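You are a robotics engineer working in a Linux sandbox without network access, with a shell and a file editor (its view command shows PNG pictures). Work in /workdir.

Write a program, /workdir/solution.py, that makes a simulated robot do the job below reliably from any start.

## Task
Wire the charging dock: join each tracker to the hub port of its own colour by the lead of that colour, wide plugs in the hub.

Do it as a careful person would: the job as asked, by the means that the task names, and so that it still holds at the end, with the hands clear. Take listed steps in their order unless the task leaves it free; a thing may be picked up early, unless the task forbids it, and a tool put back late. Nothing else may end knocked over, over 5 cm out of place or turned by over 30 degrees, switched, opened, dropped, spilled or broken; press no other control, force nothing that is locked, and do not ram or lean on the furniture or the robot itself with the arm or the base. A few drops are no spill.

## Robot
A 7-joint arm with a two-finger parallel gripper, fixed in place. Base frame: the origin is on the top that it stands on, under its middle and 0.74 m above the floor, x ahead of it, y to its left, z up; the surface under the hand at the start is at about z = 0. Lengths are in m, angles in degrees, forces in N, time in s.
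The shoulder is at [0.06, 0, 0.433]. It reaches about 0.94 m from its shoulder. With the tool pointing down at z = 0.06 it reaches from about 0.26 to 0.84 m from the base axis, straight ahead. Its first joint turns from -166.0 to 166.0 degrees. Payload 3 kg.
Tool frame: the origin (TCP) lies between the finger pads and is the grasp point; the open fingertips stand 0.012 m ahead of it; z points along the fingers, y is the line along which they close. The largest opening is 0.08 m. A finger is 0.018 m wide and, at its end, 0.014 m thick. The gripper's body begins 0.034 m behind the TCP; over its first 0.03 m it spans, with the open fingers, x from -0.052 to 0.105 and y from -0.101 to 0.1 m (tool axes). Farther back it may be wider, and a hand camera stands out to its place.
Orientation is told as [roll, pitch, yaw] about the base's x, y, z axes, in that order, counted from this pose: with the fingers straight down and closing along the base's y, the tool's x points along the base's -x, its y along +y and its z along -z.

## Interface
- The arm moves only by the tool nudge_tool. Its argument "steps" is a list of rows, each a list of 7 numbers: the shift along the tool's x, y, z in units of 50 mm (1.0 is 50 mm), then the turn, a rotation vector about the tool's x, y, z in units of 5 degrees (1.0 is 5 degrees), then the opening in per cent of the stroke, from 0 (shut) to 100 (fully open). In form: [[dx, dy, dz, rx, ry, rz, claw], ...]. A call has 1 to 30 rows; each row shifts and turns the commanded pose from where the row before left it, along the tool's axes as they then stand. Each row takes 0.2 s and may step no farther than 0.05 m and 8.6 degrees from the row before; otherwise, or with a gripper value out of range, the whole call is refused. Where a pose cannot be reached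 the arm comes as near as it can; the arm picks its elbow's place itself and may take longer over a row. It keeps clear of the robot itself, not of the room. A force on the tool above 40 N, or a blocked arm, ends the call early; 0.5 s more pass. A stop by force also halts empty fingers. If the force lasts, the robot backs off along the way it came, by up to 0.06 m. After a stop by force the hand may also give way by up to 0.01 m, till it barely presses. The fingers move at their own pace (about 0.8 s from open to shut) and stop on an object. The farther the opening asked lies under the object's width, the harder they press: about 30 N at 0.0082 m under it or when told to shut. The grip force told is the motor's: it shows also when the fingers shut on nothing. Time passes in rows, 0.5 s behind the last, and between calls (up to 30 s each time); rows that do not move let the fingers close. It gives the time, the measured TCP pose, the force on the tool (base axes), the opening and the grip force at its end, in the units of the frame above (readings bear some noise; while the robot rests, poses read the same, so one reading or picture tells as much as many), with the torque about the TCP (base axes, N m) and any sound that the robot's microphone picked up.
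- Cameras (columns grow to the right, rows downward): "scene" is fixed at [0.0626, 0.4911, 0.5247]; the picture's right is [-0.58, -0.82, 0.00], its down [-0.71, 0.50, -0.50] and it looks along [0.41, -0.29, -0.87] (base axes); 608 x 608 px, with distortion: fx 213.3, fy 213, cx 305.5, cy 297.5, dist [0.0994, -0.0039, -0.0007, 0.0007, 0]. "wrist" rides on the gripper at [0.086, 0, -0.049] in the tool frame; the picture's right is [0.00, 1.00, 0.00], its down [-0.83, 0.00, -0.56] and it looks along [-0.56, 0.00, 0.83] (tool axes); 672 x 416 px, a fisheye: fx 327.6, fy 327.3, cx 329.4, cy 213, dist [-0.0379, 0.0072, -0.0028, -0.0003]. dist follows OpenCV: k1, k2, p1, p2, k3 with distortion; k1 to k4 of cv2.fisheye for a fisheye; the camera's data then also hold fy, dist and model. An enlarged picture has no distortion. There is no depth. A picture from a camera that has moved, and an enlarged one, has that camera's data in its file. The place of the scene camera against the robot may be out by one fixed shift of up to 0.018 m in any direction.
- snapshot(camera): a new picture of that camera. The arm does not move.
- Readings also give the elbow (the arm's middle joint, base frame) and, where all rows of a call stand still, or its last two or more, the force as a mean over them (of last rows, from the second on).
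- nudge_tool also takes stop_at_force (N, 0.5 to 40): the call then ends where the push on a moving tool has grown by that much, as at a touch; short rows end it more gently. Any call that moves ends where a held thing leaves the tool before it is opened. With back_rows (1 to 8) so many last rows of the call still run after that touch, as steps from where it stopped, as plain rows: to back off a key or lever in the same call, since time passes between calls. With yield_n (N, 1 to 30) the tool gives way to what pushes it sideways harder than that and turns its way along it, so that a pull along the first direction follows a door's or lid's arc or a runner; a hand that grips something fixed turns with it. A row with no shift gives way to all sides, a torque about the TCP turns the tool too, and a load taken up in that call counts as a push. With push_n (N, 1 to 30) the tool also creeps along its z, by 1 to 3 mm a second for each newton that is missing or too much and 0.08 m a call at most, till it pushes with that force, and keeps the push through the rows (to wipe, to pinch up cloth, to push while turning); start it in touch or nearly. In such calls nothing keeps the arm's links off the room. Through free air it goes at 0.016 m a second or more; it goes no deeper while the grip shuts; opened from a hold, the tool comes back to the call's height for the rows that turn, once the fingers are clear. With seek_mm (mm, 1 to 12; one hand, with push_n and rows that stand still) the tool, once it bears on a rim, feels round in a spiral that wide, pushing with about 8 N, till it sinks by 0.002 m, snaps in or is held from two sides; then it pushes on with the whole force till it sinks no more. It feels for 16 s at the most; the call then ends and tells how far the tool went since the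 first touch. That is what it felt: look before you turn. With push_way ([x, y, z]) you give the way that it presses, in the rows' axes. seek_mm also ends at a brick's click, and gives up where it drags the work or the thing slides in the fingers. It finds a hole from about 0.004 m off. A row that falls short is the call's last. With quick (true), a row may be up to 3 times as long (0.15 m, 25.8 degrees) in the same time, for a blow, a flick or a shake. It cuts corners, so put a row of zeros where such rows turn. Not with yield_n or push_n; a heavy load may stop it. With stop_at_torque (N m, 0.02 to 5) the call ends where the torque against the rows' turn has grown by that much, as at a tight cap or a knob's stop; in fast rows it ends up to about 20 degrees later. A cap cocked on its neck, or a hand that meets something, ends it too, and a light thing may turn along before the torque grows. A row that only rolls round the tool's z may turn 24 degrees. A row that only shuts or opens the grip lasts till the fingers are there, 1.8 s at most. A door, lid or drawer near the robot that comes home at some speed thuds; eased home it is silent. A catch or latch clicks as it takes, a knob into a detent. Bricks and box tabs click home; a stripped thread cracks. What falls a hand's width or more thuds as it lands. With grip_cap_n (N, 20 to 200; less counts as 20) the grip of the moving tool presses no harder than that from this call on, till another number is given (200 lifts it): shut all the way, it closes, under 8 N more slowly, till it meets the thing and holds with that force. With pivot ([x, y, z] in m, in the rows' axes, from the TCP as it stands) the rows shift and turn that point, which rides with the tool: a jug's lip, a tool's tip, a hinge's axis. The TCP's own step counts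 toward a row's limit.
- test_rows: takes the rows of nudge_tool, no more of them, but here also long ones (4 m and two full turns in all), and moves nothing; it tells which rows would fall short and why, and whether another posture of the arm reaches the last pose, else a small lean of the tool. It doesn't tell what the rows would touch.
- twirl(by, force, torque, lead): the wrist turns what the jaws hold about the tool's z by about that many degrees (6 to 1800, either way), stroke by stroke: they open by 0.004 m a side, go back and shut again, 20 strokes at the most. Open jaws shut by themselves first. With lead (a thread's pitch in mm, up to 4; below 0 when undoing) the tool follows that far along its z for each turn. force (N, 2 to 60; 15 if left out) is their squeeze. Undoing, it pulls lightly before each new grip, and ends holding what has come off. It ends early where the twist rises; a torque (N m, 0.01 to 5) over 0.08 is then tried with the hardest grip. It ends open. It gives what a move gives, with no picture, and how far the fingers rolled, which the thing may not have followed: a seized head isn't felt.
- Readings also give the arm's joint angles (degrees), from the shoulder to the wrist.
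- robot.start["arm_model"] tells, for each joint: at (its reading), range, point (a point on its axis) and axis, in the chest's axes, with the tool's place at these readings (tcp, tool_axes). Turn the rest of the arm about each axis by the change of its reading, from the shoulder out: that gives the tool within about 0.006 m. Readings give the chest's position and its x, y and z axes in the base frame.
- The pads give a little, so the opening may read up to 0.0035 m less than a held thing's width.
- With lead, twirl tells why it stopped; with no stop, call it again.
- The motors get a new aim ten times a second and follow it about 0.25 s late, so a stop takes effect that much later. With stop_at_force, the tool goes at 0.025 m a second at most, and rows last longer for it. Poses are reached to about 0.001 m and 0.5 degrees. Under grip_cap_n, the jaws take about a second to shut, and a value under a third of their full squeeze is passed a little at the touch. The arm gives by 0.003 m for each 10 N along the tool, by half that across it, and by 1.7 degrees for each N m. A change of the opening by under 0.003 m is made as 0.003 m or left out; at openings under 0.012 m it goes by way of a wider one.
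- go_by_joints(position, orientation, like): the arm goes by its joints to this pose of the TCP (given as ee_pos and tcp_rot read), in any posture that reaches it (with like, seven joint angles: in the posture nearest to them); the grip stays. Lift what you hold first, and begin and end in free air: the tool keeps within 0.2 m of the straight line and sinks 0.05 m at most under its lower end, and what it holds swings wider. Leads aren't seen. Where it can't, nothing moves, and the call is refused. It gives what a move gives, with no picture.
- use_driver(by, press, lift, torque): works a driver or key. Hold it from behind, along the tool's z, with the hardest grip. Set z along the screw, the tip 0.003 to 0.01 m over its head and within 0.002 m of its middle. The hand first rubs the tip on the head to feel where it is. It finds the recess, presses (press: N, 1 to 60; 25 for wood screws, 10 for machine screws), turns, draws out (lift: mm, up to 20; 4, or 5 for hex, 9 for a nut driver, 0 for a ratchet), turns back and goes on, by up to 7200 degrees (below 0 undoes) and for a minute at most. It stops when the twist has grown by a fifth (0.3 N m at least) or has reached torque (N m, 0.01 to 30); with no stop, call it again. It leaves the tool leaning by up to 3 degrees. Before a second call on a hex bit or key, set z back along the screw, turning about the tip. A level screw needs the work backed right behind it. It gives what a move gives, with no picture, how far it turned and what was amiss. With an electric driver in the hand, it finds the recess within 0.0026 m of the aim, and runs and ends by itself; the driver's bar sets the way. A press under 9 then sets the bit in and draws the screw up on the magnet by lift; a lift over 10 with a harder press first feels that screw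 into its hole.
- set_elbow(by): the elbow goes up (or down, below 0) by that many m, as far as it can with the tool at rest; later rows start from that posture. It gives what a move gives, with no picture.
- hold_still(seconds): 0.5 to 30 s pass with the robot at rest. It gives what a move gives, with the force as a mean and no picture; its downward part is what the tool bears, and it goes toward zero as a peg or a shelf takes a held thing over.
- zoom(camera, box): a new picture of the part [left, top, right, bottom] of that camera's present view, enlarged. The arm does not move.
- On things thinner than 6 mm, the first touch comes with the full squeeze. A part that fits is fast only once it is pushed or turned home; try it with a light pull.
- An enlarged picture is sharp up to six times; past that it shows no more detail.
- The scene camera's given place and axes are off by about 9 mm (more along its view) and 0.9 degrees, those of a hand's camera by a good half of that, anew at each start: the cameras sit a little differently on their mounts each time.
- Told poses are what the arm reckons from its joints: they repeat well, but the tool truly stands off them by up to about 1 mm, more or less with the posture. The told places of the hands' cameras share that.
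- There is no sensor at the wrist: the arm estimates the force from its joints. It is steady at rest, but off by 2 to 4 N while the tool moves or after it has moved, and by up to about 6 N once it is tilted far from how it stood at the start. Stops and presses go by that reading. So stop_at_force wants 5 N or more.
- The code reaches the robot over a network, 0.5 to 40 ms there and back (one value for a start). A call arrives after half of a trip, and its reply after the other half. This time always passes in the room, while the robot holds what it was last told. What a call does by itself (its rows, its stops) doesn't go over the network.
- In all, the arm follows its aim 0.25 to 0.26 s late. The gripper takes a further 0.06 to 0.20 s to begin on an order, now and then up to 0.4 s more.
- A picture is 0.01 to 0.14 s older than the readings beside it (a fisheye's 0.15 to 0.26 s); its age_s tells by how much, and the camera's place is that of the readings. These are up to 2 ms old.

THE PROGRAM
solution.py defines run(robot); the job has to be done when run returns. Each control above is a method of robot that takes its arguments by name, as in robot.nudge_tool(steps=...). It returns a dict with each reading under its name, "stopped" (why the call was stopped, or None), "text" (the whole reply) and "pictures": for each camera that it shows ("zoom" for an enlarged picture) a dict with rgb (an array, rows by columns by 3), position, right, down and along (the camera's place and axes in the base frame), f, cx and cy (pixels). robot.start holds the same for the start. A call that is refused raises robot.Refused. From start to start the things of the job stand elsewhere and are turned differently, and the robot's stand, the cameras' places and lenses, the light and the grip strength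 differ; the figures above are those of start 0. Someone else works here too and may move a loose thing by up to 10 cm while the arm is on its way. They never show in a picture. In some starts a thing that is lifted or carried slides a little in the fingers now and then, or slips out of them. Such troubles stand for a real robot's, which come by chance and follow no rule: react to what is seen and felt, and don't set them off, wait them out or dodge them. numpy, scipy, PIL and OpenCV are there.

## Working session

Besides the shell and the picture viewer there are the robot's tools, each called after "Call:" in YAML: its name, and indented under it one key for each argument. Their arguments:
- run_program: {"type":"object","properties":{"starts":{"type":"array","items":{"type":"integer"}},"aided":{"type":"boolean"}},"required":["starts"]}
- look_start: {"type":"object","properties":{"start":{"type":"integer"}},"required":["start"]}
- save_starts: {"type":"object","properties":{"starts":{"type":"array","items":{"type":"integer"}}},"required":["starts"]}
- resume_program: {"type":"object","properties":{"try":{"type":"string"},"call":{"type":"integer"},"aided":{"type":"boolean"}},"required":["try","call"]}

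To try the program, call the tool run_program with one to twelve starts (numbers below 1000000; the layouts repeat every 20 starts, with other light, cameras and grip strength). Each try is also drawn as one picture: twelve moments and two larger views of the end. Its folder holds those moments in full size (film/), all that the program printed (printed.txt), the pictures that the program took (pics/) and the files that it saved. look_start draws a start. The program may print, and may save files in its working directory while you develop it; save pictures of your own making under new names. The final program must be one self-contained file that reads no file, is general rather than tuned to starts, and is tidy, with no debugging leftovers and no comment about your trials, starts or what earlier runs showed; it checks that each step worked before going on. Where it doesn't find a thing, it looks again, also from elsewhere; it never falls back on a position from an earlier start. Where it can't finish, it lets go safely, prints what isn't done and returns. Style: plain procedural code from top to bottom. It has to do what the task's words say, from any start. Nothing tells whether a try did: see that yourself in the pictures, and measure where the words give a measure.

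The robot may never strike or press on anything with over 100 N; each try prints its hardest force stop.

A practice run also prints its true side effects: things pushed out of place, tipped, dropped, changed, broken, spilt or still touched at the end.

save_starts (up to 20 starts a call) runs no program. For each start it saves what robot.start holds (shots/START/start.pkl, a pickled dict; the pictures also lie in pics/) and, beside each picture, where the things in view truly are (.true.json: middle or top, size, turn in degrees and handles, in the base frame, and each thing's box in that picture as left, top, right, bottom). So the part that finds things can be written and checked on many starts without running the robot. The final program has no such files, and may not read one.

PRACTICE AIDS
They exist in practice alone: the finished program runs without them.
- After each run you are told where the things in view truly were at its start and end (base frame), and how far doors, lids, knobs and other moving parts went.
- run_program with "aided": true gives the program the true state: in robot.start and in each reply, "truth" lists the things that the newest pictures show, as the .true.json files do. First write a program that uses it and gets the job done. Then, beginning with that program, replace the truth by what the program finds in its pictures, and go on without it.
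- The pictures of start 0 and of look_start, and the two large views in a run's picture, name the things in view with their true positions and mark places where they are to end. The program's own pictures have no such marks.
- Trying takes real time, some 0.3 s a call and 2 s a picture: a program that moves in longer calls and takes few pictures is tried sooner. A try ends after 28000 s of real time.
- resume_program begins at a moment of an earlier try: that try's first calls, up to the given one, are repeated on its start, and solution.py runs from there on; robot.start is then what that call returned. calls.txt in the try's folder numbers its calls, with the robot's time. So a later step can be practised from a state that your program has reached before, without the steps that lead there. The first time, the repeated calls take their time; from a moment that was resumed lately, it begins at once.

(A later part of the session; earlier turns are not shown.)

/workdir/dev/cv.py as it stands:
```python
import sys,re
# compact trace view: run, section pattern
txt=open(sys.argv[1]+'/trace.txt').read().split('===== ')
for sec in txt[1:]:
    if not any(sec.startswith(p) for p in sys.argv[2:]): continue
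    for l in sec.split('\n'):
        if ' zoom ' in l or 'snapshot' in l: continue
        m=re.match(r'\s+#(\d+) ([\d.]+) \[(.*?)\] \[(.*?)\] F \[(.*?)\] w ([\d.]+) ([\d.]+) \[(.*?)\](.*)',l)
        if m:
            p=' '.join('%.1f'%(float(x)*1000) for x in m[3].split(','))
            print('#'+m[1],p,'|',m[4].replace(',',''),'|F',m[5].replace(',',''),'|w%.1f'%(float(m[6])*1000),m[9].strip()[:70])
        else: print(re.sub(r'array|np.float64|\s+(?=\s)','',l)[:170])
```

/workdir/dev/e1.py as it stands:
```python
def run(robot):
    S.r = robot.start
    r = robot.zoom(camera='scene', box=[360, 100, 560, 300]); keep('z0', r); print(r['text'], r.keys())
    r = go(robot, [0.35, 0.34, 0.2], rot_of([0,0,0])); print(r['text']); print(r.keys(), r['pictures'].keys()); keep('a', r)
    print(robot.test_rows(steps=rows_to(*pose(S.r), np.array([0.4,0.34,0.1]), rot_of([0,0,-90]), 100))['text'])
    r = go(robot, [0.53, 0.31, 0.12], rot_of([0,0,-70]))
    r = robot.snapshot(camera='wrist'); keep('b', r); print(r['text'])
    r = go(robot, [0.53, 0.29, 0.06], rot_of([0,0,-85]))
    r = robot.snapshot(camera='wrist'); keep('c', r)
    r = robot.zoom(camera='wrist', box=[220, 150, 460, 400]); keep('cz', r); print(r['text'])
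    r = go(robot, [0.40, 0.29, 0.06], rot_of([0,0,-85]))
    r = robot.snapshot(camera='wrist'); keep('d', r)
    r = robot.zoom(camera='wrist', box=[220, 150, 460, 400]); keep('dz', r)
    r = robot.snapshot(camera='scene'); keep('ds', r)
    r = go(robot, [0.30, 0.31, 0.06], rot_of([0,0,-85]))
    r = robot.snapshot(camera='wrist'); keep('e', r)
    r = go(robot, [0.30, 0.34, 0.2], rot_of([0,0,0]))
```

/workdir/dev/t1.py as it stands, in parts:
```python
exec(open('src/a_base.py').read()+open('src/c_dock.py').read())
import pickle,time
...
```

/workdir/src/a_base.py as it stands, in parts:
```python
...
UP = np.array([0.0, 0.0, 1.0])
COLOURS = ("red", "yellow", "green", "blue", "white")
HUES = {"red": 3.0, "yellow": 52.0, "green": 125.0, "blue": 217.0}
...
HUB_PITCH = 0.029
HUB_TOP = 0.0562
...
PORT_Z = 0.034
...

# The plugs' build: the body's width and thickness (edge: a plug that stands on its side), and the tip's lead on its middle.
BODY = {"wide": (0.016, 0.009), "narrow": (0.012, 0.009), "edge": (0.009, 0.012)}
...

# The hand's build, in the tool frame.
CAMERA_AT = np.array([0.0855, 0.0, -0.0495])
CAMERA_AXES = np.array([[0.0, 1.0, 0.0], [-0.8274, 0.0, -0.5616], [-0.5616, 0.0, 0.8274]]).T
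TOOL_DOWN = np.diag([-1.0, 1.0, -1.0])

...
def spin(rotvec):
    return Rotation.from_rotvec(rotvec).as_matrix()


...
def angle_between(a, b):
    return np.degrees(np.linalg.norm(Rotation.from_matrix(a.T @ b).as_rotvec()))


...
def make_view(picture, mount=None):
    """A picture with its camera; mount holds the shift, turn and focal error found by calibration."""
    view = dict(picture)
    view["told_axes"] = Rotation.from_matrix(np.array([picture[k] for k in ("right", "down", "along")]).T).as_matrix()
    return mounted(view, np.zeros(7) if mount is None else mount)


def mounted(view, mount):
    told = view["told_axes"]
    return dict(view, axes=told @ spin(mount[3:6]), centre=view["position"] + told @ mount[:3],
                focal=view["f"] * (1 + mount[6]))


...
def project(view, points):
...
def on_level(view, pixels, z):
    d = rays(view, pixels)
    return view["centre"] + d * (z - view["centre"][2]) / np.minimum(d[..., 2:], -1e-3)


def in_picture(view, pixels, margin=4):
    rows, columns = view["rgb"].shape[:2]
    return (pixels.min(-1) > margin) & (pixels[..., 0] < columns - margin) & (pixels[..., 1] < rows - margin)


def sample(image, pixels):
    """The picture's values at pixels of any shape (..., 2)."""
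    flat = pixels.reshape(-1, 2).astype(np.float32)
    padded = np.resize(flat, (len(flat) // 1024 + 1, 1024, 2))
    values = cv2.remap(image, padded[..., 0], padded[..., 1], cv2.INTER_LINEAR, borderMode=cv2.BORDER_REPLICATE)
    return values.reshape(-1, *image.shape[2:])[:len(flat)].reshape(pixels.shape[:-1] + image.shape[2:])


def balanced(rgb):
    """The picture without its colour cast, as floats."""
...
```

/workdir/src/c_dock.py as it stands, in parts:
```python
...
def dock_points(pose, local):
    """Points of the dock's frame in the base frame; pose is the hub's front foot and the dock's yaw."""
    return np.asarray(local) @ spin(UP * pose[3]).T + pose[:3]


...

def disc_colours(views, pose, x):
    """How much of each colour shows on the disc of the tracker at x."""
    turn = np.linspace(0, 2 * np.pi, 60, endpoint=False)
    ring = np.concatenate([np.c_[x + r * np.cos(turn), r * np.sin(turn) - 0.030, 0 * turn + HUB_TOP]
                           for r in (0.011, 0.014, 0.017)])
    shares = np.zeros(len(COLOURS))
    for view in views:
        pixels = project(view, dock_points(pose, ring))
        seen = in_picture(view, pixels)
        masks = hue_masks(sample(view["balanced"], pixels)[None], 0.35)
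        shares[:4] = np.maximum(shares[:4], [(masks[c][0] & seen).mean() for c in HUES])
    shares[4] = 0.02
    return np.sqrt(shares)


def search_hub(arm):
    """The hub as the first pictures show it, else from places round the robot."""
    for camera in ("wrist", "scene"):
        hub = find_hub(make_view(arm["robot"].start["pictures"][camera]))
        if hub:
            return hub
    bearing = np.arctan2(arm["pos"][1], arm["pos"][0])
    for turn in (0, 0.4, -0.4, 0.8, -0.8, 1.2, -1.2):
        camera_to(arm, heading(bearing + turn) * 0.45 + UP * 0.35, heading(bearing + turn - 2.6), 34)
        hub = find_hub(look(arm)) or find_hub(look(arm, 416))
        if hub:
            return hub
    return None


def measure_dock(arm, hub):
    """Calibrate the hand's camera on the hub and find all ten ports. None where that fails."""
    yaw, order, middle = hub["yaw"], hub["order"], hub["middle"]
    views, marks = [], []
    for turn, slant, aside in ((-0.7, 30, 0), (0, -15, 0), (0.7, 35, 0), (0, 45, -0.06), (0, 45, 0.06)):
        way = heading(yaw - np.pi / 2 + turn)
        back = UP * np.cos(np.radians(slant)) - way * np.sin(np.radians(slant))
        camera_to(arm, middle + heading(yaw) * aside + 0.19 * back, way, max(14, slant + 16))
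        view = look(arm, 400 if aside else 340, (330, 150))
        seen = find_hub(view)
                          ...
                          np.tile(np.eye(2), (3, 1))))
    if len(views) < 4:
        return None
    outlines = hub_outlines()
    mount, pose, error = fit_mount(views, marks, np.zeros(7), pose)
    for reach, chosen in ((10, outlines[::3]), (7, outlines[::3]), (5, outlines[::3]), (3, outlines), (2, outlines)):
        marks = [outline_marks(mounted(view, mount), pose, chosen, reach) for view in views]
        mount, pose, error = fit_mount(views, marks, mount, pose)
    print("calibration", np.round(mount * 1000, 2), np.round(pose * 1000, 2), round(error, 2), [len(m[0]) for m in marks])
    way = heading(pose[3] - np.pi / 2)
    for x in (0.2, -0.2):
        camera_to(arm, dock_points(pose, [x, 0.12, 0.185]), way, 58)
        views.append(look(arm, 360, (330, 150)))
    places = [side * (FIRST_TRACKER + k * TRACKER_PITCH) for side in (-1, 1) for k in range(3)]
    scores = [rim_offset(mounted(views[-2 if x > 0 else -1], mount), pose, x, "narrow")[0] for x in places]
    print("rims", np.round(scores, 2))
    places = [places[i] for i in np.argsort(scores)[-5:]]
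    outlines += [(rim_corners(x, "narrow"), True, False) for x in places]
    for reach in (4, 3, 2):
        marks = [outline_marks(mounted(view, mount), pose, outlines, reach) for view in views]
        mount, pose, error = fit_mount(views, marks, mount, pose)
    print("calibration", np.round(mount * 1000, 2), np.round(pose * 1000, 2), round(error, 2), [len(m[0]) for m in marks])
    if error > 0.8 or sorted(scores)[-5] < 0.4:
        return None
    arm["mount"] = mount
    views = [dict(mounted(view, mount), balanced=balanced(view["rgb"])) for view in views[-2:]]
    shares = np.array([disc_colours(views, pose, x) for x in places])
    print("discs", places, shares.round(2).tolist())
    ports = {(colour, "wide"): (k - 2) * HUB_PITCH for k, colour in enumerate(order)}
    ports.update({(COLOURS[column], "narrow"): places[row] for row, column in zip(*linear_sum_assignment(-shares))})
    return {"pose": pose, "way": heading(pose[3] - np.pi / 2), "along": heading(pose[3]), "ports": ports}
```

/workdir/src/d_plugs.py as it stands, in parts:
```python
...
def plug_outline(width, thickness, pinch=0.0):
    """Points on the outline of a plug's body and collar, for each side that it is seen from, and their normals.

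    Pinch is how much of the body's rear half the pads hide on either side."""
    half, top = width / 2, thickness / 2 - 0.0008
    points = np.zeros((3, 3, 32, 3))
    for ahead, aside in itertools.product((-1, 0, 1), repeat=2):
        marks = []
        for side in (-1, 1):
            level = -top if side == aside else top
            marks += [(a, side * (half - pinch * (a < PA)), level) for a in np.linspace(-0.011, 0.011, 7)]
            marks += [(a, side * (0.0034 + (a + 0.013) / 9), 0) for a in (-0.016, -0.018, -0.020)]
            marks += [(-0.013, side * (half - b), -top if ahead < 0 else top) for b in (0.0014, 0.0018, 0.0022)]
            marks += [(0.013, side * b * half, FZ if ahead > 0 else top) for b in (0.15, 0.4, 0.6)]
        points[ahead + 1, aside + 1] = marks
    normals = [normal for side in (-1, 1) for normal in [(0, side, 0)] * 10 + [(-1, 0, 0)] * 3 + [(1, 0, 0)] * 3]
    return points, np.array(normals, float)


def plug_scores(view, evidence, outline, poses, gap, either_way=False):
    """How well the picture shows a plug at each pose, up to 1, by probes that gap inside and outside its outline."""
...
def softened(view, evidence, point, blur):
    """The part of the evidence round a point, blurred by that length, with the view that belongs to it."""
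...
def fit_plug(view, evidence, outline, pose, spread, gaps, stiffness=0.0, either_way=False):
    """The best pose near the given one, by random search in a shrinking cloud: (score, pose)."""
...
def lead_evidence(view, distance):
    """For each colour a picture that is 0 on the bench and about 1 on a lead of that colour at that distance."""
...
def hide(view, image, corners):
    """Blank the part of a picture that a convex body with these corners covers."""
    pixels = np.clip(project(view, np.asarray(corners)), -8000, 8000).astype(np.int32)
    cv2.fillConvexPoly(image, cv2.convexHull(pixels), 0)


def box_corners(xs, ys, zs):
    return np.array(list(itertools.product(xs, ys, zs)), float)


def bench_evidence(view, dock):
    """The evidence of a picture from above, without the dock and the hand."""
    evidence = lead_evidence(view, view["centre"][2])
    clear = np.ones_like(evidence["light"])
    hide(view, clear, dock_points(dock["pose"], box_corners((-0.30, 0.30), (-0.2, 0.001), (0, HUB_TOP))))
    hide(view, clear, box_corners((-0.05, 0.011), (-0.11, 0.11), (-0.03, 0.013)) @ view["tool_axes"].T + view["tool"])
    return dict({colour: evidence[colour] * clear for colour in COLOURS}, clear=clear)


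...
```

```bash
cd /workdir && grep -l test_rows dev/e*.py; cat dev/e7.py; grep -h -i -A3 "fall\|short" runs/00[5-9]*/printed.txt | cut -c1-420 | head -40; python3 dev/cv.py runs/011_start0 'white narrow' 'green narrow' | head -60
```

```text
dev/e1.py
def run(robot):
    S.r = robot.start
    D = np.array([0,-1.,0]); R = toolB(D, 25)
    base = np.array([0.3754, 0.2708+0.0255+0.002, 0.0445])
    def q(v, n=1):
        Rr = pose(S.r)[1]
        S.r = robot.nudge_tool(steps=[[float(a) for a in Rr.T@np.array(v)/0.05/n]+[0,0,0,0]]*n)
    import io, contextlib
    for dx, dz in [(0,0),(0,0.7),(0,1.4),(0,2.1),(0,3),(0,-0.7),(0,-1.4),(0,-2.1),(0,-3),(0.8,0),(1.6,0),(2.4,0),(-0.8,0),(-1.6,0),(-2.4,0)]:
        tgt = base + np.array([dx,0,dz])/1000
        for k in range(3):
            e = tgt - pose(S.r)[0]
            if np.abs(e).max() < 0.00025: break
            q(e*(1 if k==0 else 0.5))
        out = [((pose(S.r)[0]-base)*1000).round(1).tolist()]
        for k in range(3):
            q(D*0.003, 3); out.append((((pose(S.r)[0]-base)*1000).round(1).tolist(), S.r['force'], S.r.get('heard')))
        print((dx,dz), *out)
        q(-D*0.009, 3)
    r = robot.zoom(camera='wrist', box=[230,190,430,390]); keep('f', r)
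white narrow
#67 -24.1 372.5 94.1 | 0.1 30.2 94.9 |F 0.3 0.4 -0.5 |w19.0 
[-0.02 0.324 0.005] [ 0.08715574 -0.9961947 0. ] 90 [0.0, 0.009]
#69 -19.8 326.6 28.1 | 0.3 25.5 94.9 |F -0.3 0.1 0.9 |w23.9 
#70 -20.2 326.8 16.3 | 0.3 25.4 94.9 |F -0.3 0.5 1.0 |w23.9 
#71 -20.3 326.8 16.3 | 0.3 25.4 94.9 |F -0.4 0.7 0.9 |w11.6 
#72 465.0 344.7 80.4 | 0.1 25.2 90.4 |F 0.1 -0.7 1.5 |w11.6 
(([0.466, 0.341, 0.069]), ([ 6.123234e-17, -1.000000e+00, 0.000000e+00]), 90, [0.064, 0.073])
#74 464.8 298.4 46.0 | 0.1 25.1 90.4 |F 0.4 0.6 0.9 |w11.6 
(([0.465, 0.295, 0.034]), ([ 6.123234e-17, -1.000000e+00, 0.000000e+00]), 90, [0.03, 0.039]) target [0.465 0.2949 0.0456]
#76 465.2 294.3 46.1 | 0.1 25.1 90.4 |F 0.3 0.3 -0.5 |w11.6 stopped in row 4: the force on the tool changed by as much as was aske
depth 0.6
#77 465.0 294.1 46.3 | -0.1 24.6 90.5 |F 2.7 8.5 1.4 |w11.6 
depth 0.8 
#78 465.0 294.1 46.2 | 0.0 24.7 90.5 |F 0.2 7.9 1.2 |w11.6 
depth 0.8 
#79 465.0 294.1 46.2 | 0.0 24.7 90.5 |F 0.8 7.8 0.3 |w11.6 
depth 0.8 
#80 464.3 293.8 46.1 | 0.0 24.7 90.5 |F 1.1 7.1 0.3 |w11.6 
depth 1.1 
#81 464.4 293.7 46.1 | -0.2 24.8 90.3 |F 1.7 7.1 0.1 |w11.6 
depth 1.2 
#82 464.1 293.4 46.1 | -0.1 24.9 90.3 |F 0.5 6.0 1.1 |w11.6 
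depth 1.5 
#83 464.2 293.3 46.1 | -0.1 24.8 90.3 |F 2.2 6.3 -0.8 |w11.6 
depth 1.6 
(([0.465, 0.29 , 0.034]), ([ 6.123234e-17, -1.000000e+00, 0.000000e+00]), 89, [0.03, 0.039])
#85 464.2 293.4 45.9 | 0.0 25.3 90.2 |F 2.9 -2.4 1.1 |w11.6 
#86 464.3 295.0 45.7 | 0.0 25.3 90.2 |F 0.9 1.8 0.7 |w15.6 
#87 463.8 296.6 65.8 | 0.0 25.3 90.2 |F 0.5 -0.4 -0.2 |w15.6 
#88 463.5 294.0 105.7 | 0.0 25.3 90.2 |F 0.6 0.6 -0.6 |w15.6 
(([0.463, 0.29 , 0.034]), ([ 0.10452846, -0.9945219 , 0. ]), 91, [0.029, 0.039])

green narrow
#140 189.7 380.6 93.9 | 0.3 30.4 109.0 |F 0.8 -0.7 -0.1 |w19.2 
[0.206 0.333 0.005] [ 0.32556815 -0.94551858 0. ] 90 [0.0, 0.009]
#142 204.4 336.3 28.0 | 0.2 25.4 108.9 |F -0.1 -0.4 0.4 |w24.1 
#143 204.8 336.3 17.6 | 0.1 25.4 108.7 |F -0.2 -1.3 4.4 |w23.9 
#144 205.6 337.3 17.9 | -0.1 25.3 108.6 |F 2.3 0.0 3.1 |w11.4 
#145 12.8 345.1 82.3 | 0.0 25.3 90.2 |F 1.4 0.8 -0.4 |w11.4 
(([0.013, 0.34 , 0.069]), ([ 6.123234e-17, -1.000000e+00, 0.000000e+00]), 90, [0.064, 0.074])
#147 12.8 299.3 48.2 | 0.0 25.3 90.2 |F 1.1 0.5 0.4 |w11.4 
(([0.013, 0.294, 0.034]), ([-0.01745241, -0.9998477 , 0. ]), 88, [0.029, 0.04]) target [0.013 0.2944 0.0472]
#149 12.8 296.0 48.7 | 0.3 25.0 90.4 |F -0.1 1.1 1.1 |w11.4 stopped in row 4: the force on the tool changed by as much as was aske
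depth -1.6
#150 12.9 295.2 48.9 | 0.2 24.7 90.2 |F 1.9 11.5 4.2 |w11.4 
depth -0.8 
#151 12.9 295.1 48.8 | 0.2 24.7 90.2 |F 1.8 11.8 3.7 |w11.4 
depth -0.7 
#152 13.0 294.5 48.5 | 0.3 24.8 90.2 |F 0.7 9.7 3.8 |w11.4 
depth -0.1 
#153 12.9 294.4 48.5 | 0.3 24.8 90.2 |F 0.6 10.7 3.8 |w11.4 
depth 0.0 
#154 12.6 294.2 48.3 | 0.3 24.8 90.2 |F 0.7 10.3 2.8 |w11.4 
depth 0.2 
#155 12.7 294.1 48.0 | 0.3 24.8 90.2 |F 0.9 10.0 3.5 |w11.4 
depth 0.3 
#156 12.6 294.0 48.2 | 0.3 24.8 90.2 |F -0.8 9.3 0.5 |w11.4 
depth 0.4 
(([0.013, 0.289, 0.034]), ([ 6.123234e-17, -1.000000e+00, 0.000000e+00]), 89, [0.029, 0.04])
```

```bash
cd /workdir && ls runs/010_start8/pics runs/005_start8/pics | head -50 | tr '\n' ' '; python3 - <<'E'
import cv2,glob,numpy as np
A=[f for r in ('010_start8','010_start9','005_start3') for f in sorted(glob.glob(f'/workdir/runs/{r}/pics/*.png'))[-3:]]
print(A)
I=[cv2.resize(cv2.imread(f),(560,560) if 'zoom' in f else (560,347)) for f in A]
I=[np.pad(i,((0,560-i.shape[0]),(0,0),(0,0))) for i in I]
cv2.imwrite('/workdir/dev/a.png',np.vstack([np.hstack(I[k:k+3]) for k in (0,3,6)])[:1470])
E
```

```text
runs/005_start8/pics: 000_scene.json 000_scene.png 000_wrist.json 000_wrist.png 003_wrist.json 003_wrist.png 007_wrist.json 007_wrist.png 010_wrist.json 010_wrist.png 014_wrist.json 014_wrist.png 017_wrist.json 017_wrist.png  runs/010_start8/pics: 000_scene.json 000_scene.png 000_wrist.json 000_wrist.png 002_zoom.json 002_zoom.png 005_zoom.json 005_zoom.png 007_zoom.json 007_zoom.png 009_zoom.json 009_zoom.png 012_zoom.json 012_zoom.png 014_zoom.json 014_zoom.png ['/workdir/runs/010_start8/pics/009_zoom.png', '/workdir/runs/010_start8/pics/012_zoom.png', '/workdir/runs/010_start8/pics/014_zoom.png', '/workdir/runs/010_start9/pics/011_zoom.png', '/workdir/runs/010_start9/pics/014_zoom.png',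 '/workdir/runs/010_start9/pics/016_zoom.png', '/workdir/runs/005_start3/pics/010_wrist.png', '/workdir/runs/005_start3/pics/014_wrist.png', '/workdir/runs/005_start3/pics/017_wrist.png']
```

View /workdir/dev/a.png

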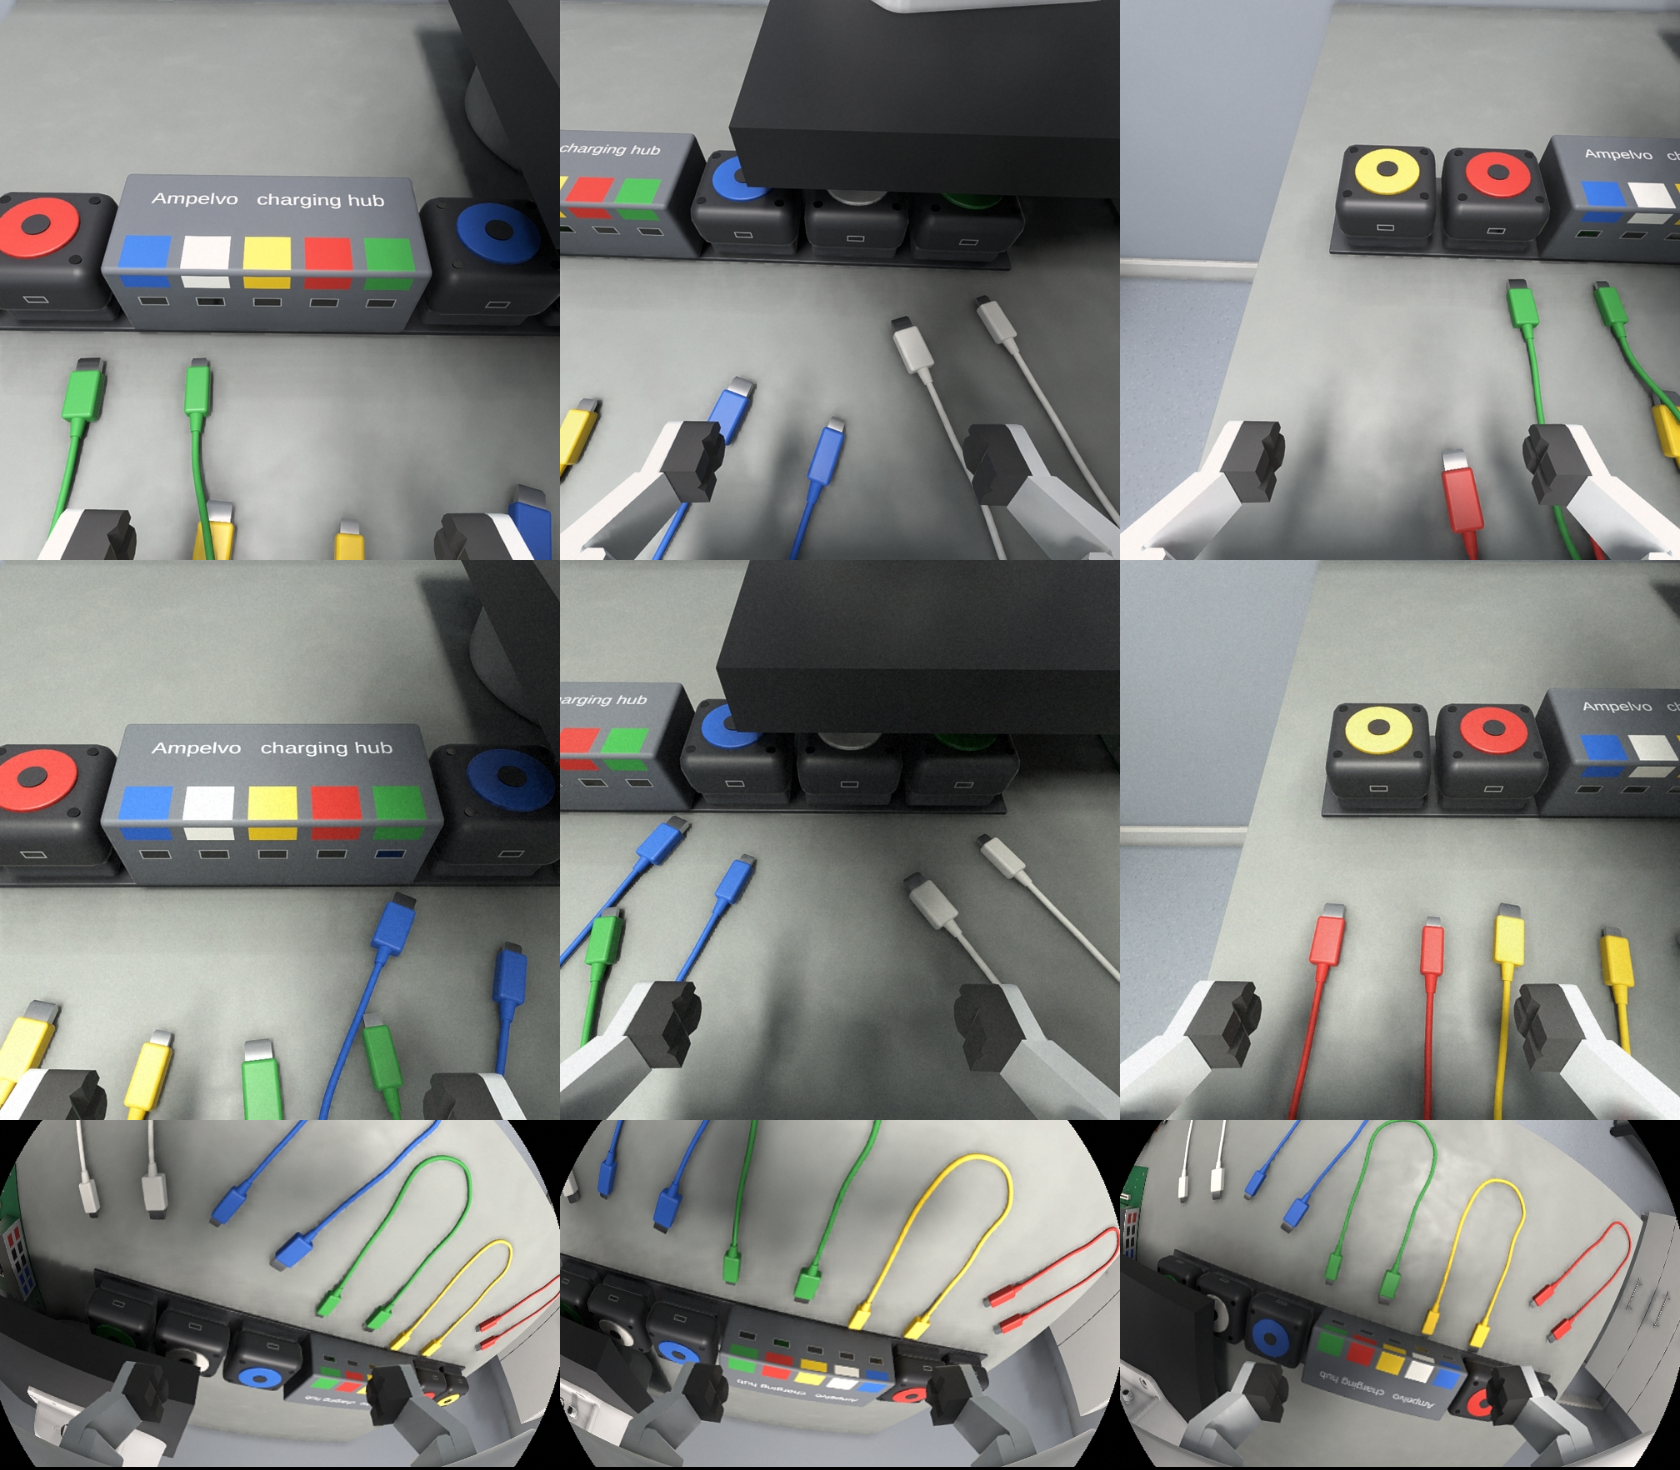

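```bash
cd /workdir && grep -n test_rows -B2 -A3 dev/e1.py; cat runs/002_start1/printed.txt runs/003_start1/printed.txt 2>/dev/null | cut -c1-500 | head -50; ls runs/002_start1 runs/003_start1
```

```text
3-    r = robot.zoom(camera='scene', box=[360, 100, 560, 300]); keep('z0', r); print(r['text'], r.keys())
4-    r = go(robot, [0.35, 0.34, 0.2], rot_of([0,0,0])); print(r['text']); print(r.keys(), r['pictures'].keys()); keep('a', r)
5:    print(robot.test_rows(steps=rows_to(*pose(S.r), np.array([0.4,0.34,0.1]), rot_of([0,0,-90]), 100))['text'])
6-    r = go(robot, [0.53, 0.31, 0.12], rot_of([0,0,-70]))
7-    r = robot.snapshot(camera='wrist'); keep('b', r); print(r['text'])
8-    r = go(robot, [0.53, 0.29, 0.06], rot_of([0,0,-85]))
3.25 times; it has an f, cx and cy of its own dict_keys(['stopped', 'text', '3.25 times; it has an f, cx and cy of its own', 'truth', 'pictures'])
go [0.35 0.34 0.2 ] t=1.2 ee_pos=[0.3503, 0.34, 0.2001] tcp_rot=[0.0, 0.0, -0.1] force=[-0.9, 0.2, 0.9] gripper_width=0.08 grasp_force=0.1 joint angles=[46.9, 9.9, 2.4, 147.5, -1.1, 22.6, 50.3] stopped=None
t: 1.2
ee_pos: [0.3503, 0.34, 0.2001]
tcp_rot: [0.0, 0.0, -0.1]
force: [-0.9, 0.2, 0.9]
wrist_torque: [-0.07, -0.18, -0.11]
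gripper_width: 0.08
grasp_force: 0.1
joint angles: [46.9, 9.9, 2.4, 147.5, -1.1, 22.6, 50.3]
elbow: [0.1501, 0.1011, 0.7299]
joints allow a turn about the tool's z of: [70.0, -300.0]
chest position: [0.0, 0.0, 0.433]
chest axes: [[1.0, 0.0, 0.0], [0.0, 1.0, 0.0], [0.0, 0.0, 1.0]]
dict_keys(['stopped', 'text', 't', 'ee_pos', 'tcp_rot', 'force', 'wrist_torque', 'gripper_width', 'grasp_force', 'joint angles', 'elbow', "joints allow a turn about the tool's z of", 'chest position', 'chest axes', 'truth', 'pictures']) dict_keys([])
every row is in reach
go [0.53 0.31 0.12] t=3.7 ee_pos=[0.5292, 0.3103, 0.1194] tcp_rot=[-0.1, -0.2, -69.9] force=[-0.5, -1.9, 0.2] gripper_width=0.08 grasp_force=0.1 joint angles=[45.2, 35.2, -10.4, 121.8, 14.4, 24.3, 93.4] stopped=None
taken
go [0.53 0.29 0.06] t=4.6 ee_pos=[0.5304, 0.2901, 0.0607] tcp_rot=[0.2, 0.1, -85.1] force=[-1.8, -1.0, 1.1] gripper_width=0.08 grasp_force=0.0 joint angles=[43.9, 43.2, -9.6, 120.1, 21.6, 18.1, 101.3] stopped=None
2.25 times; it has an f, cx and cy of its own
go [0.4  0.29 0.06] t=6.0 ee_pos=[0.4002, 0.2897, 0.06] tcp_rot=[-0.2, 0.1, -84.9] force=[0.9, 1.0, 1.1] gripper_width=0.08 grasp_force=0.1 joint angles=[52.6, 35.9, -5.9, 138.8, 33.8, 6.6, 99.2] stopped=None
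go [0.3  0.31 0.06] t=7.4 ee_pos=[0.2996, 0.3104, 0.0597] tcp_rot=[-0.1, 0.1, -84.9] force=[-0.1, -0.8, -1.2] gripper_width=0.08 grasp_force=0.0 joint angles=[62.7, 33.6, -0.6, 145.9, 49.9, 0.7, 97.3] stopped=None
go [0.3  0.34 0.2 ] t=10.1 ee_pos=[0.2995, 0.3403, 0.2011] tcp_rot=[0.1, -0.3, -0.2] force=[-1.6, 0.3, -0.1] gripper_width=0.08 grasp_force=0.1 joint angles=[71.3, 6.3, -15.5, 153.4, 4.4, 20.3, 51.9] stopped=None
runs/002_start1:
pics

runs/003_start1:
calls.txt
film
film.png
log.pkl
pics
printed.txt
solution.py
```

```bash
cd /workdir && python3 - <<'E'
s=open('src/a_base.py').read()
old=s[s.index("# The plugs' build"):s.index("# The hand's build")]
new='''# The plugs' build: the body's width and thickness, the tip's lead on the body's middle, and where that middle rests.
BODY = {"wide": (0.0158, 0.009), "narrow": (0.0118, 0.009), "on edge": (0.009, 0.013)}
TIP = {"wide": 0.0225, "narrow": 0.020}
SHOULDER = -0.013
LYING_Z = 0.0045
SEATED_Y = 0.0147

# Once the dock is measured, all places are told in its frame. WAY leads into the ports.
WAY = np.array([0.0, -1.0, 0.0])
WAY_YAW = -np.pi / 2
CARRY_Z = 0.09
MAP_CORNER, MAP_CELL, MAP_SHAPE = np.array([-0.42, 0.0]), 0.001, (300, 840)

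'''
s=s.replace(old,new)
s=s.replace('''# The hand's build, in the tool frame.
''','''# The robot's build: the corner of the plate that it stands on, and its hand in the tool frame.
PLATE_CORNER = np.array([0.156, 0.221, 0.101])
''')
s=s.replace('''CAMERA_AXES = np.array([[0.0, 1.0, 0.0], [-0.8274, 0.0, -0.5616], [-0.5616, 0.0, 0.8274]]).T
''','')
open('src/a_base.py','w').write(s)
E
cat > src/b_arm.py <<'E'


# ---------------------------------------------------------------- the arm

def tool_axes(way, tilt):
    """Fingers leaning by tilt degrees from straight down toward the level direction way, camera ahead."""
    t = np.radians(tilt)
    x, z = way * np.cos(t) + UP * np.sin(t), way * np.sin(t) - UP * np.cos(t)
    return np.array([x, np.cross(z, x), z]).T


def note(arm, reply):
    """Keep the readings of a reply, in the frame that the arm works in."""
    arm["reply"] = reply
    arm["pos"] = (np.array(reply["ee_pos"], float) - arm["origin"]) @ arm["frame"]
    arm["axes"] = arm["frame"].T @ Rotation.from_euler("xyz", reply["tcp_rot"], degrees=True).as_matrix() @ TOOL_DOWN
    arm["width"] = reply["gripper_width"]
    if reply["stopped"] or "aim" not in arm:
        arm["aim"], arm["aim_axes"] = arm["pos"], arm["axes"]
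    return reply


def work_from(arm, origin, frame):
    """Leave the base frame for one with this origin and these axes."""
    arm["aim"], arm["aim_axes"] = (arm["aim"] - origin) @ frame, frame.T @ arm["aim_axes"]
    arm["origin"], arm["frame"] = origin, frame
    note(arm, arm["reply"])


def leg(pos=None, axes=None, opening=None, step=0.045, rows=1):
    """One stretch of a move; what is left out stays as it is."""
    return pos, axes, opening, step, rows


def rows_of(arm, legs, most_turn):
    """The rows that run these legs, and the commanded pose and opening after each."""
    rows, aims = [], []
    pos, axes, opening = arm["aim"], arm["aim_axes"], arm["opening"]
    for to, to_axes, to_opening, step, least in legs:
        to, to_axes = pos if to is None else to, axes if to_axes is None else to_axes
        opening = opening if to_opening is None else to_opening
        turn = Rotation.from_matrix(axes.T @ to_axes).as_rotvec()
        count = int(np.ceil(max(least, np.linalg.norm(to - pos) / step, np.degrees(np.linalg.norm(turn)) / most_turn)))
        shift = (to - pos) / count
        for _ in range(count):
            rows.append(np.r_[axes.T @ shift / 0.05, np.degrees(turn) / count / 5, opening / 0.0008].tolist())
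            pos, axes = pos + shift, axes @ spin(turn / count)
            aims.append((pos, axes, opening))
    return rows, aims


def in_reach(arm, *poses):
    """Whether the arm could pass through these poses in turn."""
    rows, _ = rows_of(arm, [leg(pos, axes, step=1.0) for pos, axes in poses], 60)
    text = arm["robot"].test_rows(steps=rows)["text"]
    return "every row is in reach" in text


def move(arm, *legs, **options):
    """Run the legs, in as few calls as may be. False where the arm was stopped."""
    rows, aims = rows_of(arm, legs, 8.3)
    arm["heard"] = ""
    for first in range(0, len(rows), 30):
        arm["aim"], arm["aim_axes"], arm["opening"] = aims[min(first + 30, len(rows)) - 1]
        reply = note(arm, arm["robot"].nudge_tool(steps=rows[first:first + 30], **options))
        arm["heard"] += str(reply.get("heard", ""))
        if reply["stopped"]:
            return False
    return True


def fly(arm, *legs):
    """A move that ends in free air, where the measured pose has to agree with the commanded one."""
    done = move(arm, *legs)
    arrived = np.linalg.norm(arm["pos"] - arm["aim"]) < 0.004 and angle_between(arm["axes"], arm["aim_axes"]) < 2.5
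    share = 0.6 if arrived else 1.0
    arm["aim"] = arm["aim"] + share * (arm["pos"] - arm["aim"])
    arm["aim_axes"] = arm["aim_axes"] @ spin(share * Rotation.from_matrix(arm["aim_axes"].T @ arm["axes"]).as_rotvec())
    return done and arrived


def above(pos, z=CARRY_Z):
    return np.array([pos[0], pos[1], z])


def rise(arm):
    """The legs, if any, that bring the hand straight up to where it may travel."""
    return [leg(above(arm["aim"]), step=0.025)] if arm["aim"][2] < CARRY_Z - 0.01 else []


def look(arm, size=None, middle=(330, 208)):
    """A picture from the hand: the whole of it, or a square of that size enlarged."""
    if size is None:
        picture = arm["robot"].snapshot(camera="wrist")["pictures"]["wrist"]
    else:
        left, top = int(np.clip(middle[0] - size / 2, 0, 672 - size)), int(np.clip(middle[1] - size / 2, 0, 416 - size))
        picture = arm["robot"].zoom(camera="wrist", box=[left, top, left + size, top + size])["pictures"]["zoom"]
    view = make_view(picture, arm["mount"])
    return dict(view, centre=(view["centre"] - arm["origin"]) @ arm["frame"], axes=arm["frame"].T @ view["axes"],
                tool=arm["pos"], tool_axes=arm["axes"])


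def camera_to(arm, place, way, tilt):
    """Bring the hand's camera to that place and let the arm come to rest."""
    axes = tool_axes(way, tilt)
    return fly(arm, *rise(arm), leg(place - axes @ CAMERA_AT, axes), leg())
E
python3 - <<'E'
s=open('/workdir/src/c_dock.py').read()
old=s[s.index("def disc_colours"):s.index("def search_hub")]
new='''def disc_colours(view, pose, x):
    """How much the disc of the tracker at x looks like each colour, by its front part, which the plate never hides."""
    front = np.array([[x + a, b, HUB_TOP] for a in np.linspace(-0.006, 0.006, 9) for b in np.linspace(-0.016, -0.012, 5)])
    shade = sample(balanced(view["rgb"]), project(view, dock_points(pose, front))).mean(0)
    hue, strength, _ = cv2.cvtColor(shade[None, None], cv2.COLOR_RGB2HSV)[0, 0]
    return [min(strength, 0.4) * (2 * np.cos(np.radians(hue - own)) - 1) for own in HUES.values()] + [0.2 - min(strength, 0.4)]


'''
s=s.replace(old,new)
old=s[s.index('    if error > 0.8 or sorted'):]
new='''    if error > 0.8 or sorted(scores)[-5] < 0.4:
        return None
    likeness = np.array([disc_colours(mounted(views[-2 if x > 0 else -1], mount), pose, x) for x in places])
    trackers, colours = linear_sum_assignment(-likeness)
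    print("discs", places, likeness.round(2).tolist())  #dbg
    if likeness[trackers, colours].min() < -0.1:
        return None
    ports = {(colour, "wide"): (k - 2) * HUB_PITCH for k, colour in enumerate(order)}
    ports.update({(COLOURS[colour], "narrow"): places[tracker] for tracker, colour in zip(trackers, colours)})
    arm["mount"] = mount
    work_from(arm, pose[:3], spin(UP * pose[3]))
    return ports
'''
s=s.replace(old,new)
s=s.replace('[len(m[0]) for m in marks])\n','[len(m[0]) for m in marks])  #dbg\n').replace('print("rims", np.round(scores, 2))','print("rims", np.round(scores, 2))  #dbg')
s=s.replace('"""Calibrate the hand\'s camera on the hub and find all ten ports. None where that fails."""','"""Calibrate the hand\'s camera on the hub, take up the dock\'s frame and give each port\'s x. None where that fails."""')
open('/workdir/src/c_dock.py','w').write(s)

s=open('/workdir/src/d_plugs.py').read()
s=s.replace('(a < PA)','(a < 0.002)').replace('FZ if ahead > 0','0.0005 if ahead > 0').replace('marks += [(-0.013, side','marks += [(SHOULDER, side').replace('marks += [(0.013, side','marks += [(-SHOULDER, side').replace('(a + 0.013) / 9','(a - SHOULDER) / 9')
old=s[s.index("def bench_evidence"):]
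new='''def bench_evidence(view):
    """The evidence of a picture from above, without the dock and the hand."""
    evidence = lead_evidence(view, view["centre"][2])
    clear = np.ones_like(evidence["light"])
    hide(view, clear, box_corners((-0.30, 0.30), (-0.2, 0.0005), (0, HUB_TOP)))
    hide(view, clear, box_corners((-0.05, 0.011), (-0.11, 0.11), (-0.03, 0.013)) @ view["tool_axes"].T + view["tool"])
    return dict({colour: evidence[colour] * clear for colour in COLOURS}, clear=clear)


def find_plugs(view, evidence, colour, seats):
    """The loose plugs that the evidence of one colour shows; seats are the places of this colour's seated plugs."""
    loose = evidence[colour].copy()
    for x in seats:
        hide(view, loose, box_corners((x - 0.009, x + 0.009), (0, 0.032), (0.030, 0.038)))
    scale = view["focal"] / view["centre"][2]
    solid = (cv2.GaussianBlur(loose, (0, 0), 0.0006 * scale) > 0.5).astype(np.uint8)
    depth = cv2.distanceTransform(solid, cv2.DIST_L2, 3) / scale
    turns, shifts = (g.ravel() for g in np.meshgrid(np.radians(np.arange(0, 360, 10)), np.arange(-3, 4) * 0.003))
    thinner = 0.0004 + 1.2 / scale if colour == "white" else -0.0004
    found = []
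    for _ in range(10 if colour == "white" else 4):
        row, column = np.unravel_index(depth.argmax(), depth.shape)
        if depth[row, column] < 0.0034:
            break
        cv2.circle(depth, (int(column), int(row)), int(0.016 * scale), 0, -1)
        point = on_level(view, [column, row], 0.007)
        poses = np.c_[point[:2] + shifts[:, None] * np.c_[np.cos(turns), np.sin(turns)], 0 * turns + LYING_Z, turns, 0 * turns]
        soft = softened(view, loose, point, 0.001)
        fits = {}
        for shape, (width, thickness) in BODY.items():
            outline = plug_outline(round(width - thinner, 4), thickness)
            scores = plug_scores(*soft, outline, poses, 0.002)
            fits[shape] = (0.0, None)
            if scores.max() > 0.4:
                fits[shape] = fit_plug(view, loose, outline, poses[scores.argmax()], [0.0015, 0.0015, 0, 0.08, 0], (0.0012, 0.0006))
        shape = max(fits, key=lambda name: fits[name][0])
        if fits[shape][0] > 0.4:
            found.append({"colour": colour, "score": fits[shape][0], "pose": fits[shape][1], "on edge": shape == "on edge",
                          "wideness": fits["wide"][0] - fits["narrow"][0]})
    return found
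'''
s=s.replace(old,new)
open('/workdir/src/d_plugs.py','w').write(s)
E
cat > src/e_bench.py <<'E'


# ---------------------------------------------------------------- keeping track of the bench

def missing(bench, colour):
    return [kind for kind in TIP if (colour, kind) not in bench["seated"]]


def seats(bench, colour):
    return [bench["ports"][colour, kind] for kind in TIP if (colour, kind) in bench["seated"]]


def map_points():
    columns, rows = np.meshgrid(np.arange(MAP_SHAPE[1]), np.arange(MAP_SHAPE[0]))
    return np.stack([MAP_CORNER[0] + columns * MAP_CELL, MAP_CORNER[1] + rows * MAP_CELL, 0 * rows + 0.003], -1)


def plainly_seen(view, evidence, point, margin):
    """Whether a place on the bench lies in the picture with that much room round it, and not behind the hand."""
    pixels = project(view, point + margin * box_corners((-1, 1), (0, 1), (0,)))
    ahead = project(view, point + margin * WAY)
    return in_picture(view, np.vstack([pixels, ahead])).all() and sample(evidence["clear"], pixels).min() > 0.5


def update_plugs(bench, view, evidence, colour):
    """Merge what a picture shows of a colour's loose plugs with what was known of them."""
    kinds = missing(bench, colour)
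    fresh = [plug for plug in find_plugs(view, evidence, colour, seats(bench, colour))
             if plainly_seen(view, evidence, plug["pose"][:3], 0.012) and abs(plug["pose"][0]) < 0.40 and plug["pose"][1] < 0.29]
    older = [plug for plug in bench["plugs"] if plug["colour"] == colour and not plainly_seen(view, evidence, plug["pose"][:3], 0.02)]
    for plug in older:
        plug["score"] = min(plug["score"], 0.7)
    kept = []
    for plug in sorted(fresh + older, key=lambda p: -p["score"]):
        if len(kept) < len(kinds) and all(np.linalg.norm(plug["pose"][:2] - other["pose"][:2]) > 0.011 for other in kept):
            kept.append(plug)
    kept.sort(key=lambda p: -p["wideness"])
    if len(kept) == 1 and kept[0]["wideness"] < 0:
        kinds = kinds[-1:]
    for plug, kind in zip(kept, kinds):
        plug["kind"] = kind
    bench["plugs"] = [plug for plug in bench["plugs"] if plug["colour"] != colour] + kept


def look_down(arm, bench, x, y, height, size):
    """Take a picture from straight above a place and enter the leads and plugs in it: (view, evidence)."""
    camera_to(arm, np.array([x, y, height]), WAY, 30)
    view = look(arm, size, (330, 170))
    evidence = bench_evidence(view)
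    pixels = project(view, map_points())
    seen = in_picture(view, pixels) & (sample(evidence["clear"], pixels) > 0.9)
    for colour in COLOURS:
        bench["map"][colour][seen] = sample(evidence[colour], pixels[seen]) > 0.55
        if missing(bench, colour):
            update_plugs(bench, view, evidence, colour)
    return view, evidence


def along_the_dock(arm, bench, count):
    """Places spread along the row of ports, the nearer end first."""
    places = np.linspace(min(bench["ports"].values()) + 0.03, max(bench["ports"].values()), count)
    return places if arm["pos"][0] < places.mean() else places[::-1]


def survey(arm, bench, closely=False):
    """Look over the whole bench in front of the dock."""
    bench["plugs"] = []
    if not closely:
        for x in along_the_dock(arm, bench, 3):
            look_down(arm, bench, x, 0.14, 0.27, 330)
    else:
        for y in (0.06, 0.17):
            for x in along_the_dock(arm, bench, 4):
                look_down(arm, bench, 1.15 * x, y, 0.21, 320)
    print("survey", [(p["colour"], p["kind"], round(p["score"], 2), (p["pose"][:2] * 1000).round().tolist(), round(np.degrees(p["pose"][3]) + 90)) for p in bench["plugs"]])  #dbg


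def inspect(arm, bench, plug):
    """The plug as a picture from right above shows it now, or None where it isn't there any more."""
    for _ in range(3):
        place = plug["pose"][:2]
        view, evidence = look_down(arm, bench, place[0], max(place[1], 0.03), 0.19, 300)
        near = [other for other in bench["plugs"]
                if other["colour"] == plug["colour"] and plainly_seen(view, evidence, other["pose"][:3], 0.012)]
        if not near:
            return None
        plug = min(near, key=lambda other: np.linalg.norm(other["pose"][:2] - place) + 0.03 * (other["kind"] != plug["kind"]))
        if np.linalg.norm(plug["pose"][:2] - place) < 0.025:
            break
    return plug


def seat_shown(view, evidence, bench, colour, kind):
    """Whether a picture from above shows this plug pushed home in its port."""
    home = np.array([bench["ports"][colour, kind], SEATED_Y, PORT_Z, WAY_YAW, 0])
    score, pose = fit_plug(view, evidence[colour], plug_outline(*BODY[kind]), home, [0.0007, 0.003, 0, 0.03, 0], (0.0012, 0.0006))
    print("seat", colour, kind, round(score, 2), ((pose - home) * 1000).round(1))  #dbg
    return score > 0.45 and pose[1] < SEATED_Y + 0.0025 and abs(pose[0] - home[0]) < 0.003


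def check_seats(arm, bench):
    """Look at every port again; a plug that isn't seen in its port from two places counts as loose."""
    doubted = set(bench["seated"])
    for y in (0.03, 0.06):
        while True:
            left = sorted(bench["ports"][port] for port in doubted if port not in bench.setdefault("asked", set()))
            if not left:
                break
            near = [x for x in left if x < left[0] + 0.15]
            view, evidence = look_down(arm, bench, (near[0] + near[-1]) / 2, y, 0.20, 360)
            for port in [port for port in doubted if bench["ports"][port] in near]:
                bench["asked"].add(port)
                if seat_shown(view, evidence, bench, *port):
                    doubted.remove(port)
        del bench["asked"]
    bench["seated"] -= doubted


def next_plug(bench):
    """First one end of every lead, by the shortest way; then the other ends, first where a lead will cover fewest plugs."""
    def cost(plug):
        colour, kind = plug["colour"], plug["kind"]
        put_off = 3 * (bench["tries"][colour, kind] // 3) + 5 * (plug["score"] < 0.5)
        if not seats(bench, colour):
            return put_off + abs(plug["pose"][0] - bench["ports"][colour, kind])
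        a, b = bench["ports"][colour, "wide"], bench["ports"][colour, "narrow"]
        turn = np.linspace(0, np.pi, 30)
        bow = np.c_[(a + b) / 2 + (a - b) / 2 * np.cos(turn), 0.035 + 0.125 * np.sin(turn)]
        gaps = [np.linalg.norm(bow - other["pose"][:2], axis=1).min() for other in bench["plugs"] if other is not plug]
        return put_off + 1 + 0.4 * np.exp(-(np.array(gaps) / 0.03) ** 2).sum() - 0.9 * (plug is bench["last"])
    left = [plug for plug in bench["plugs"] if bench["tries"][plug["colour"], plug["kind"]] < 9]
    return min(left, key=cost, default=None)
E
```

```text
(no output)
```

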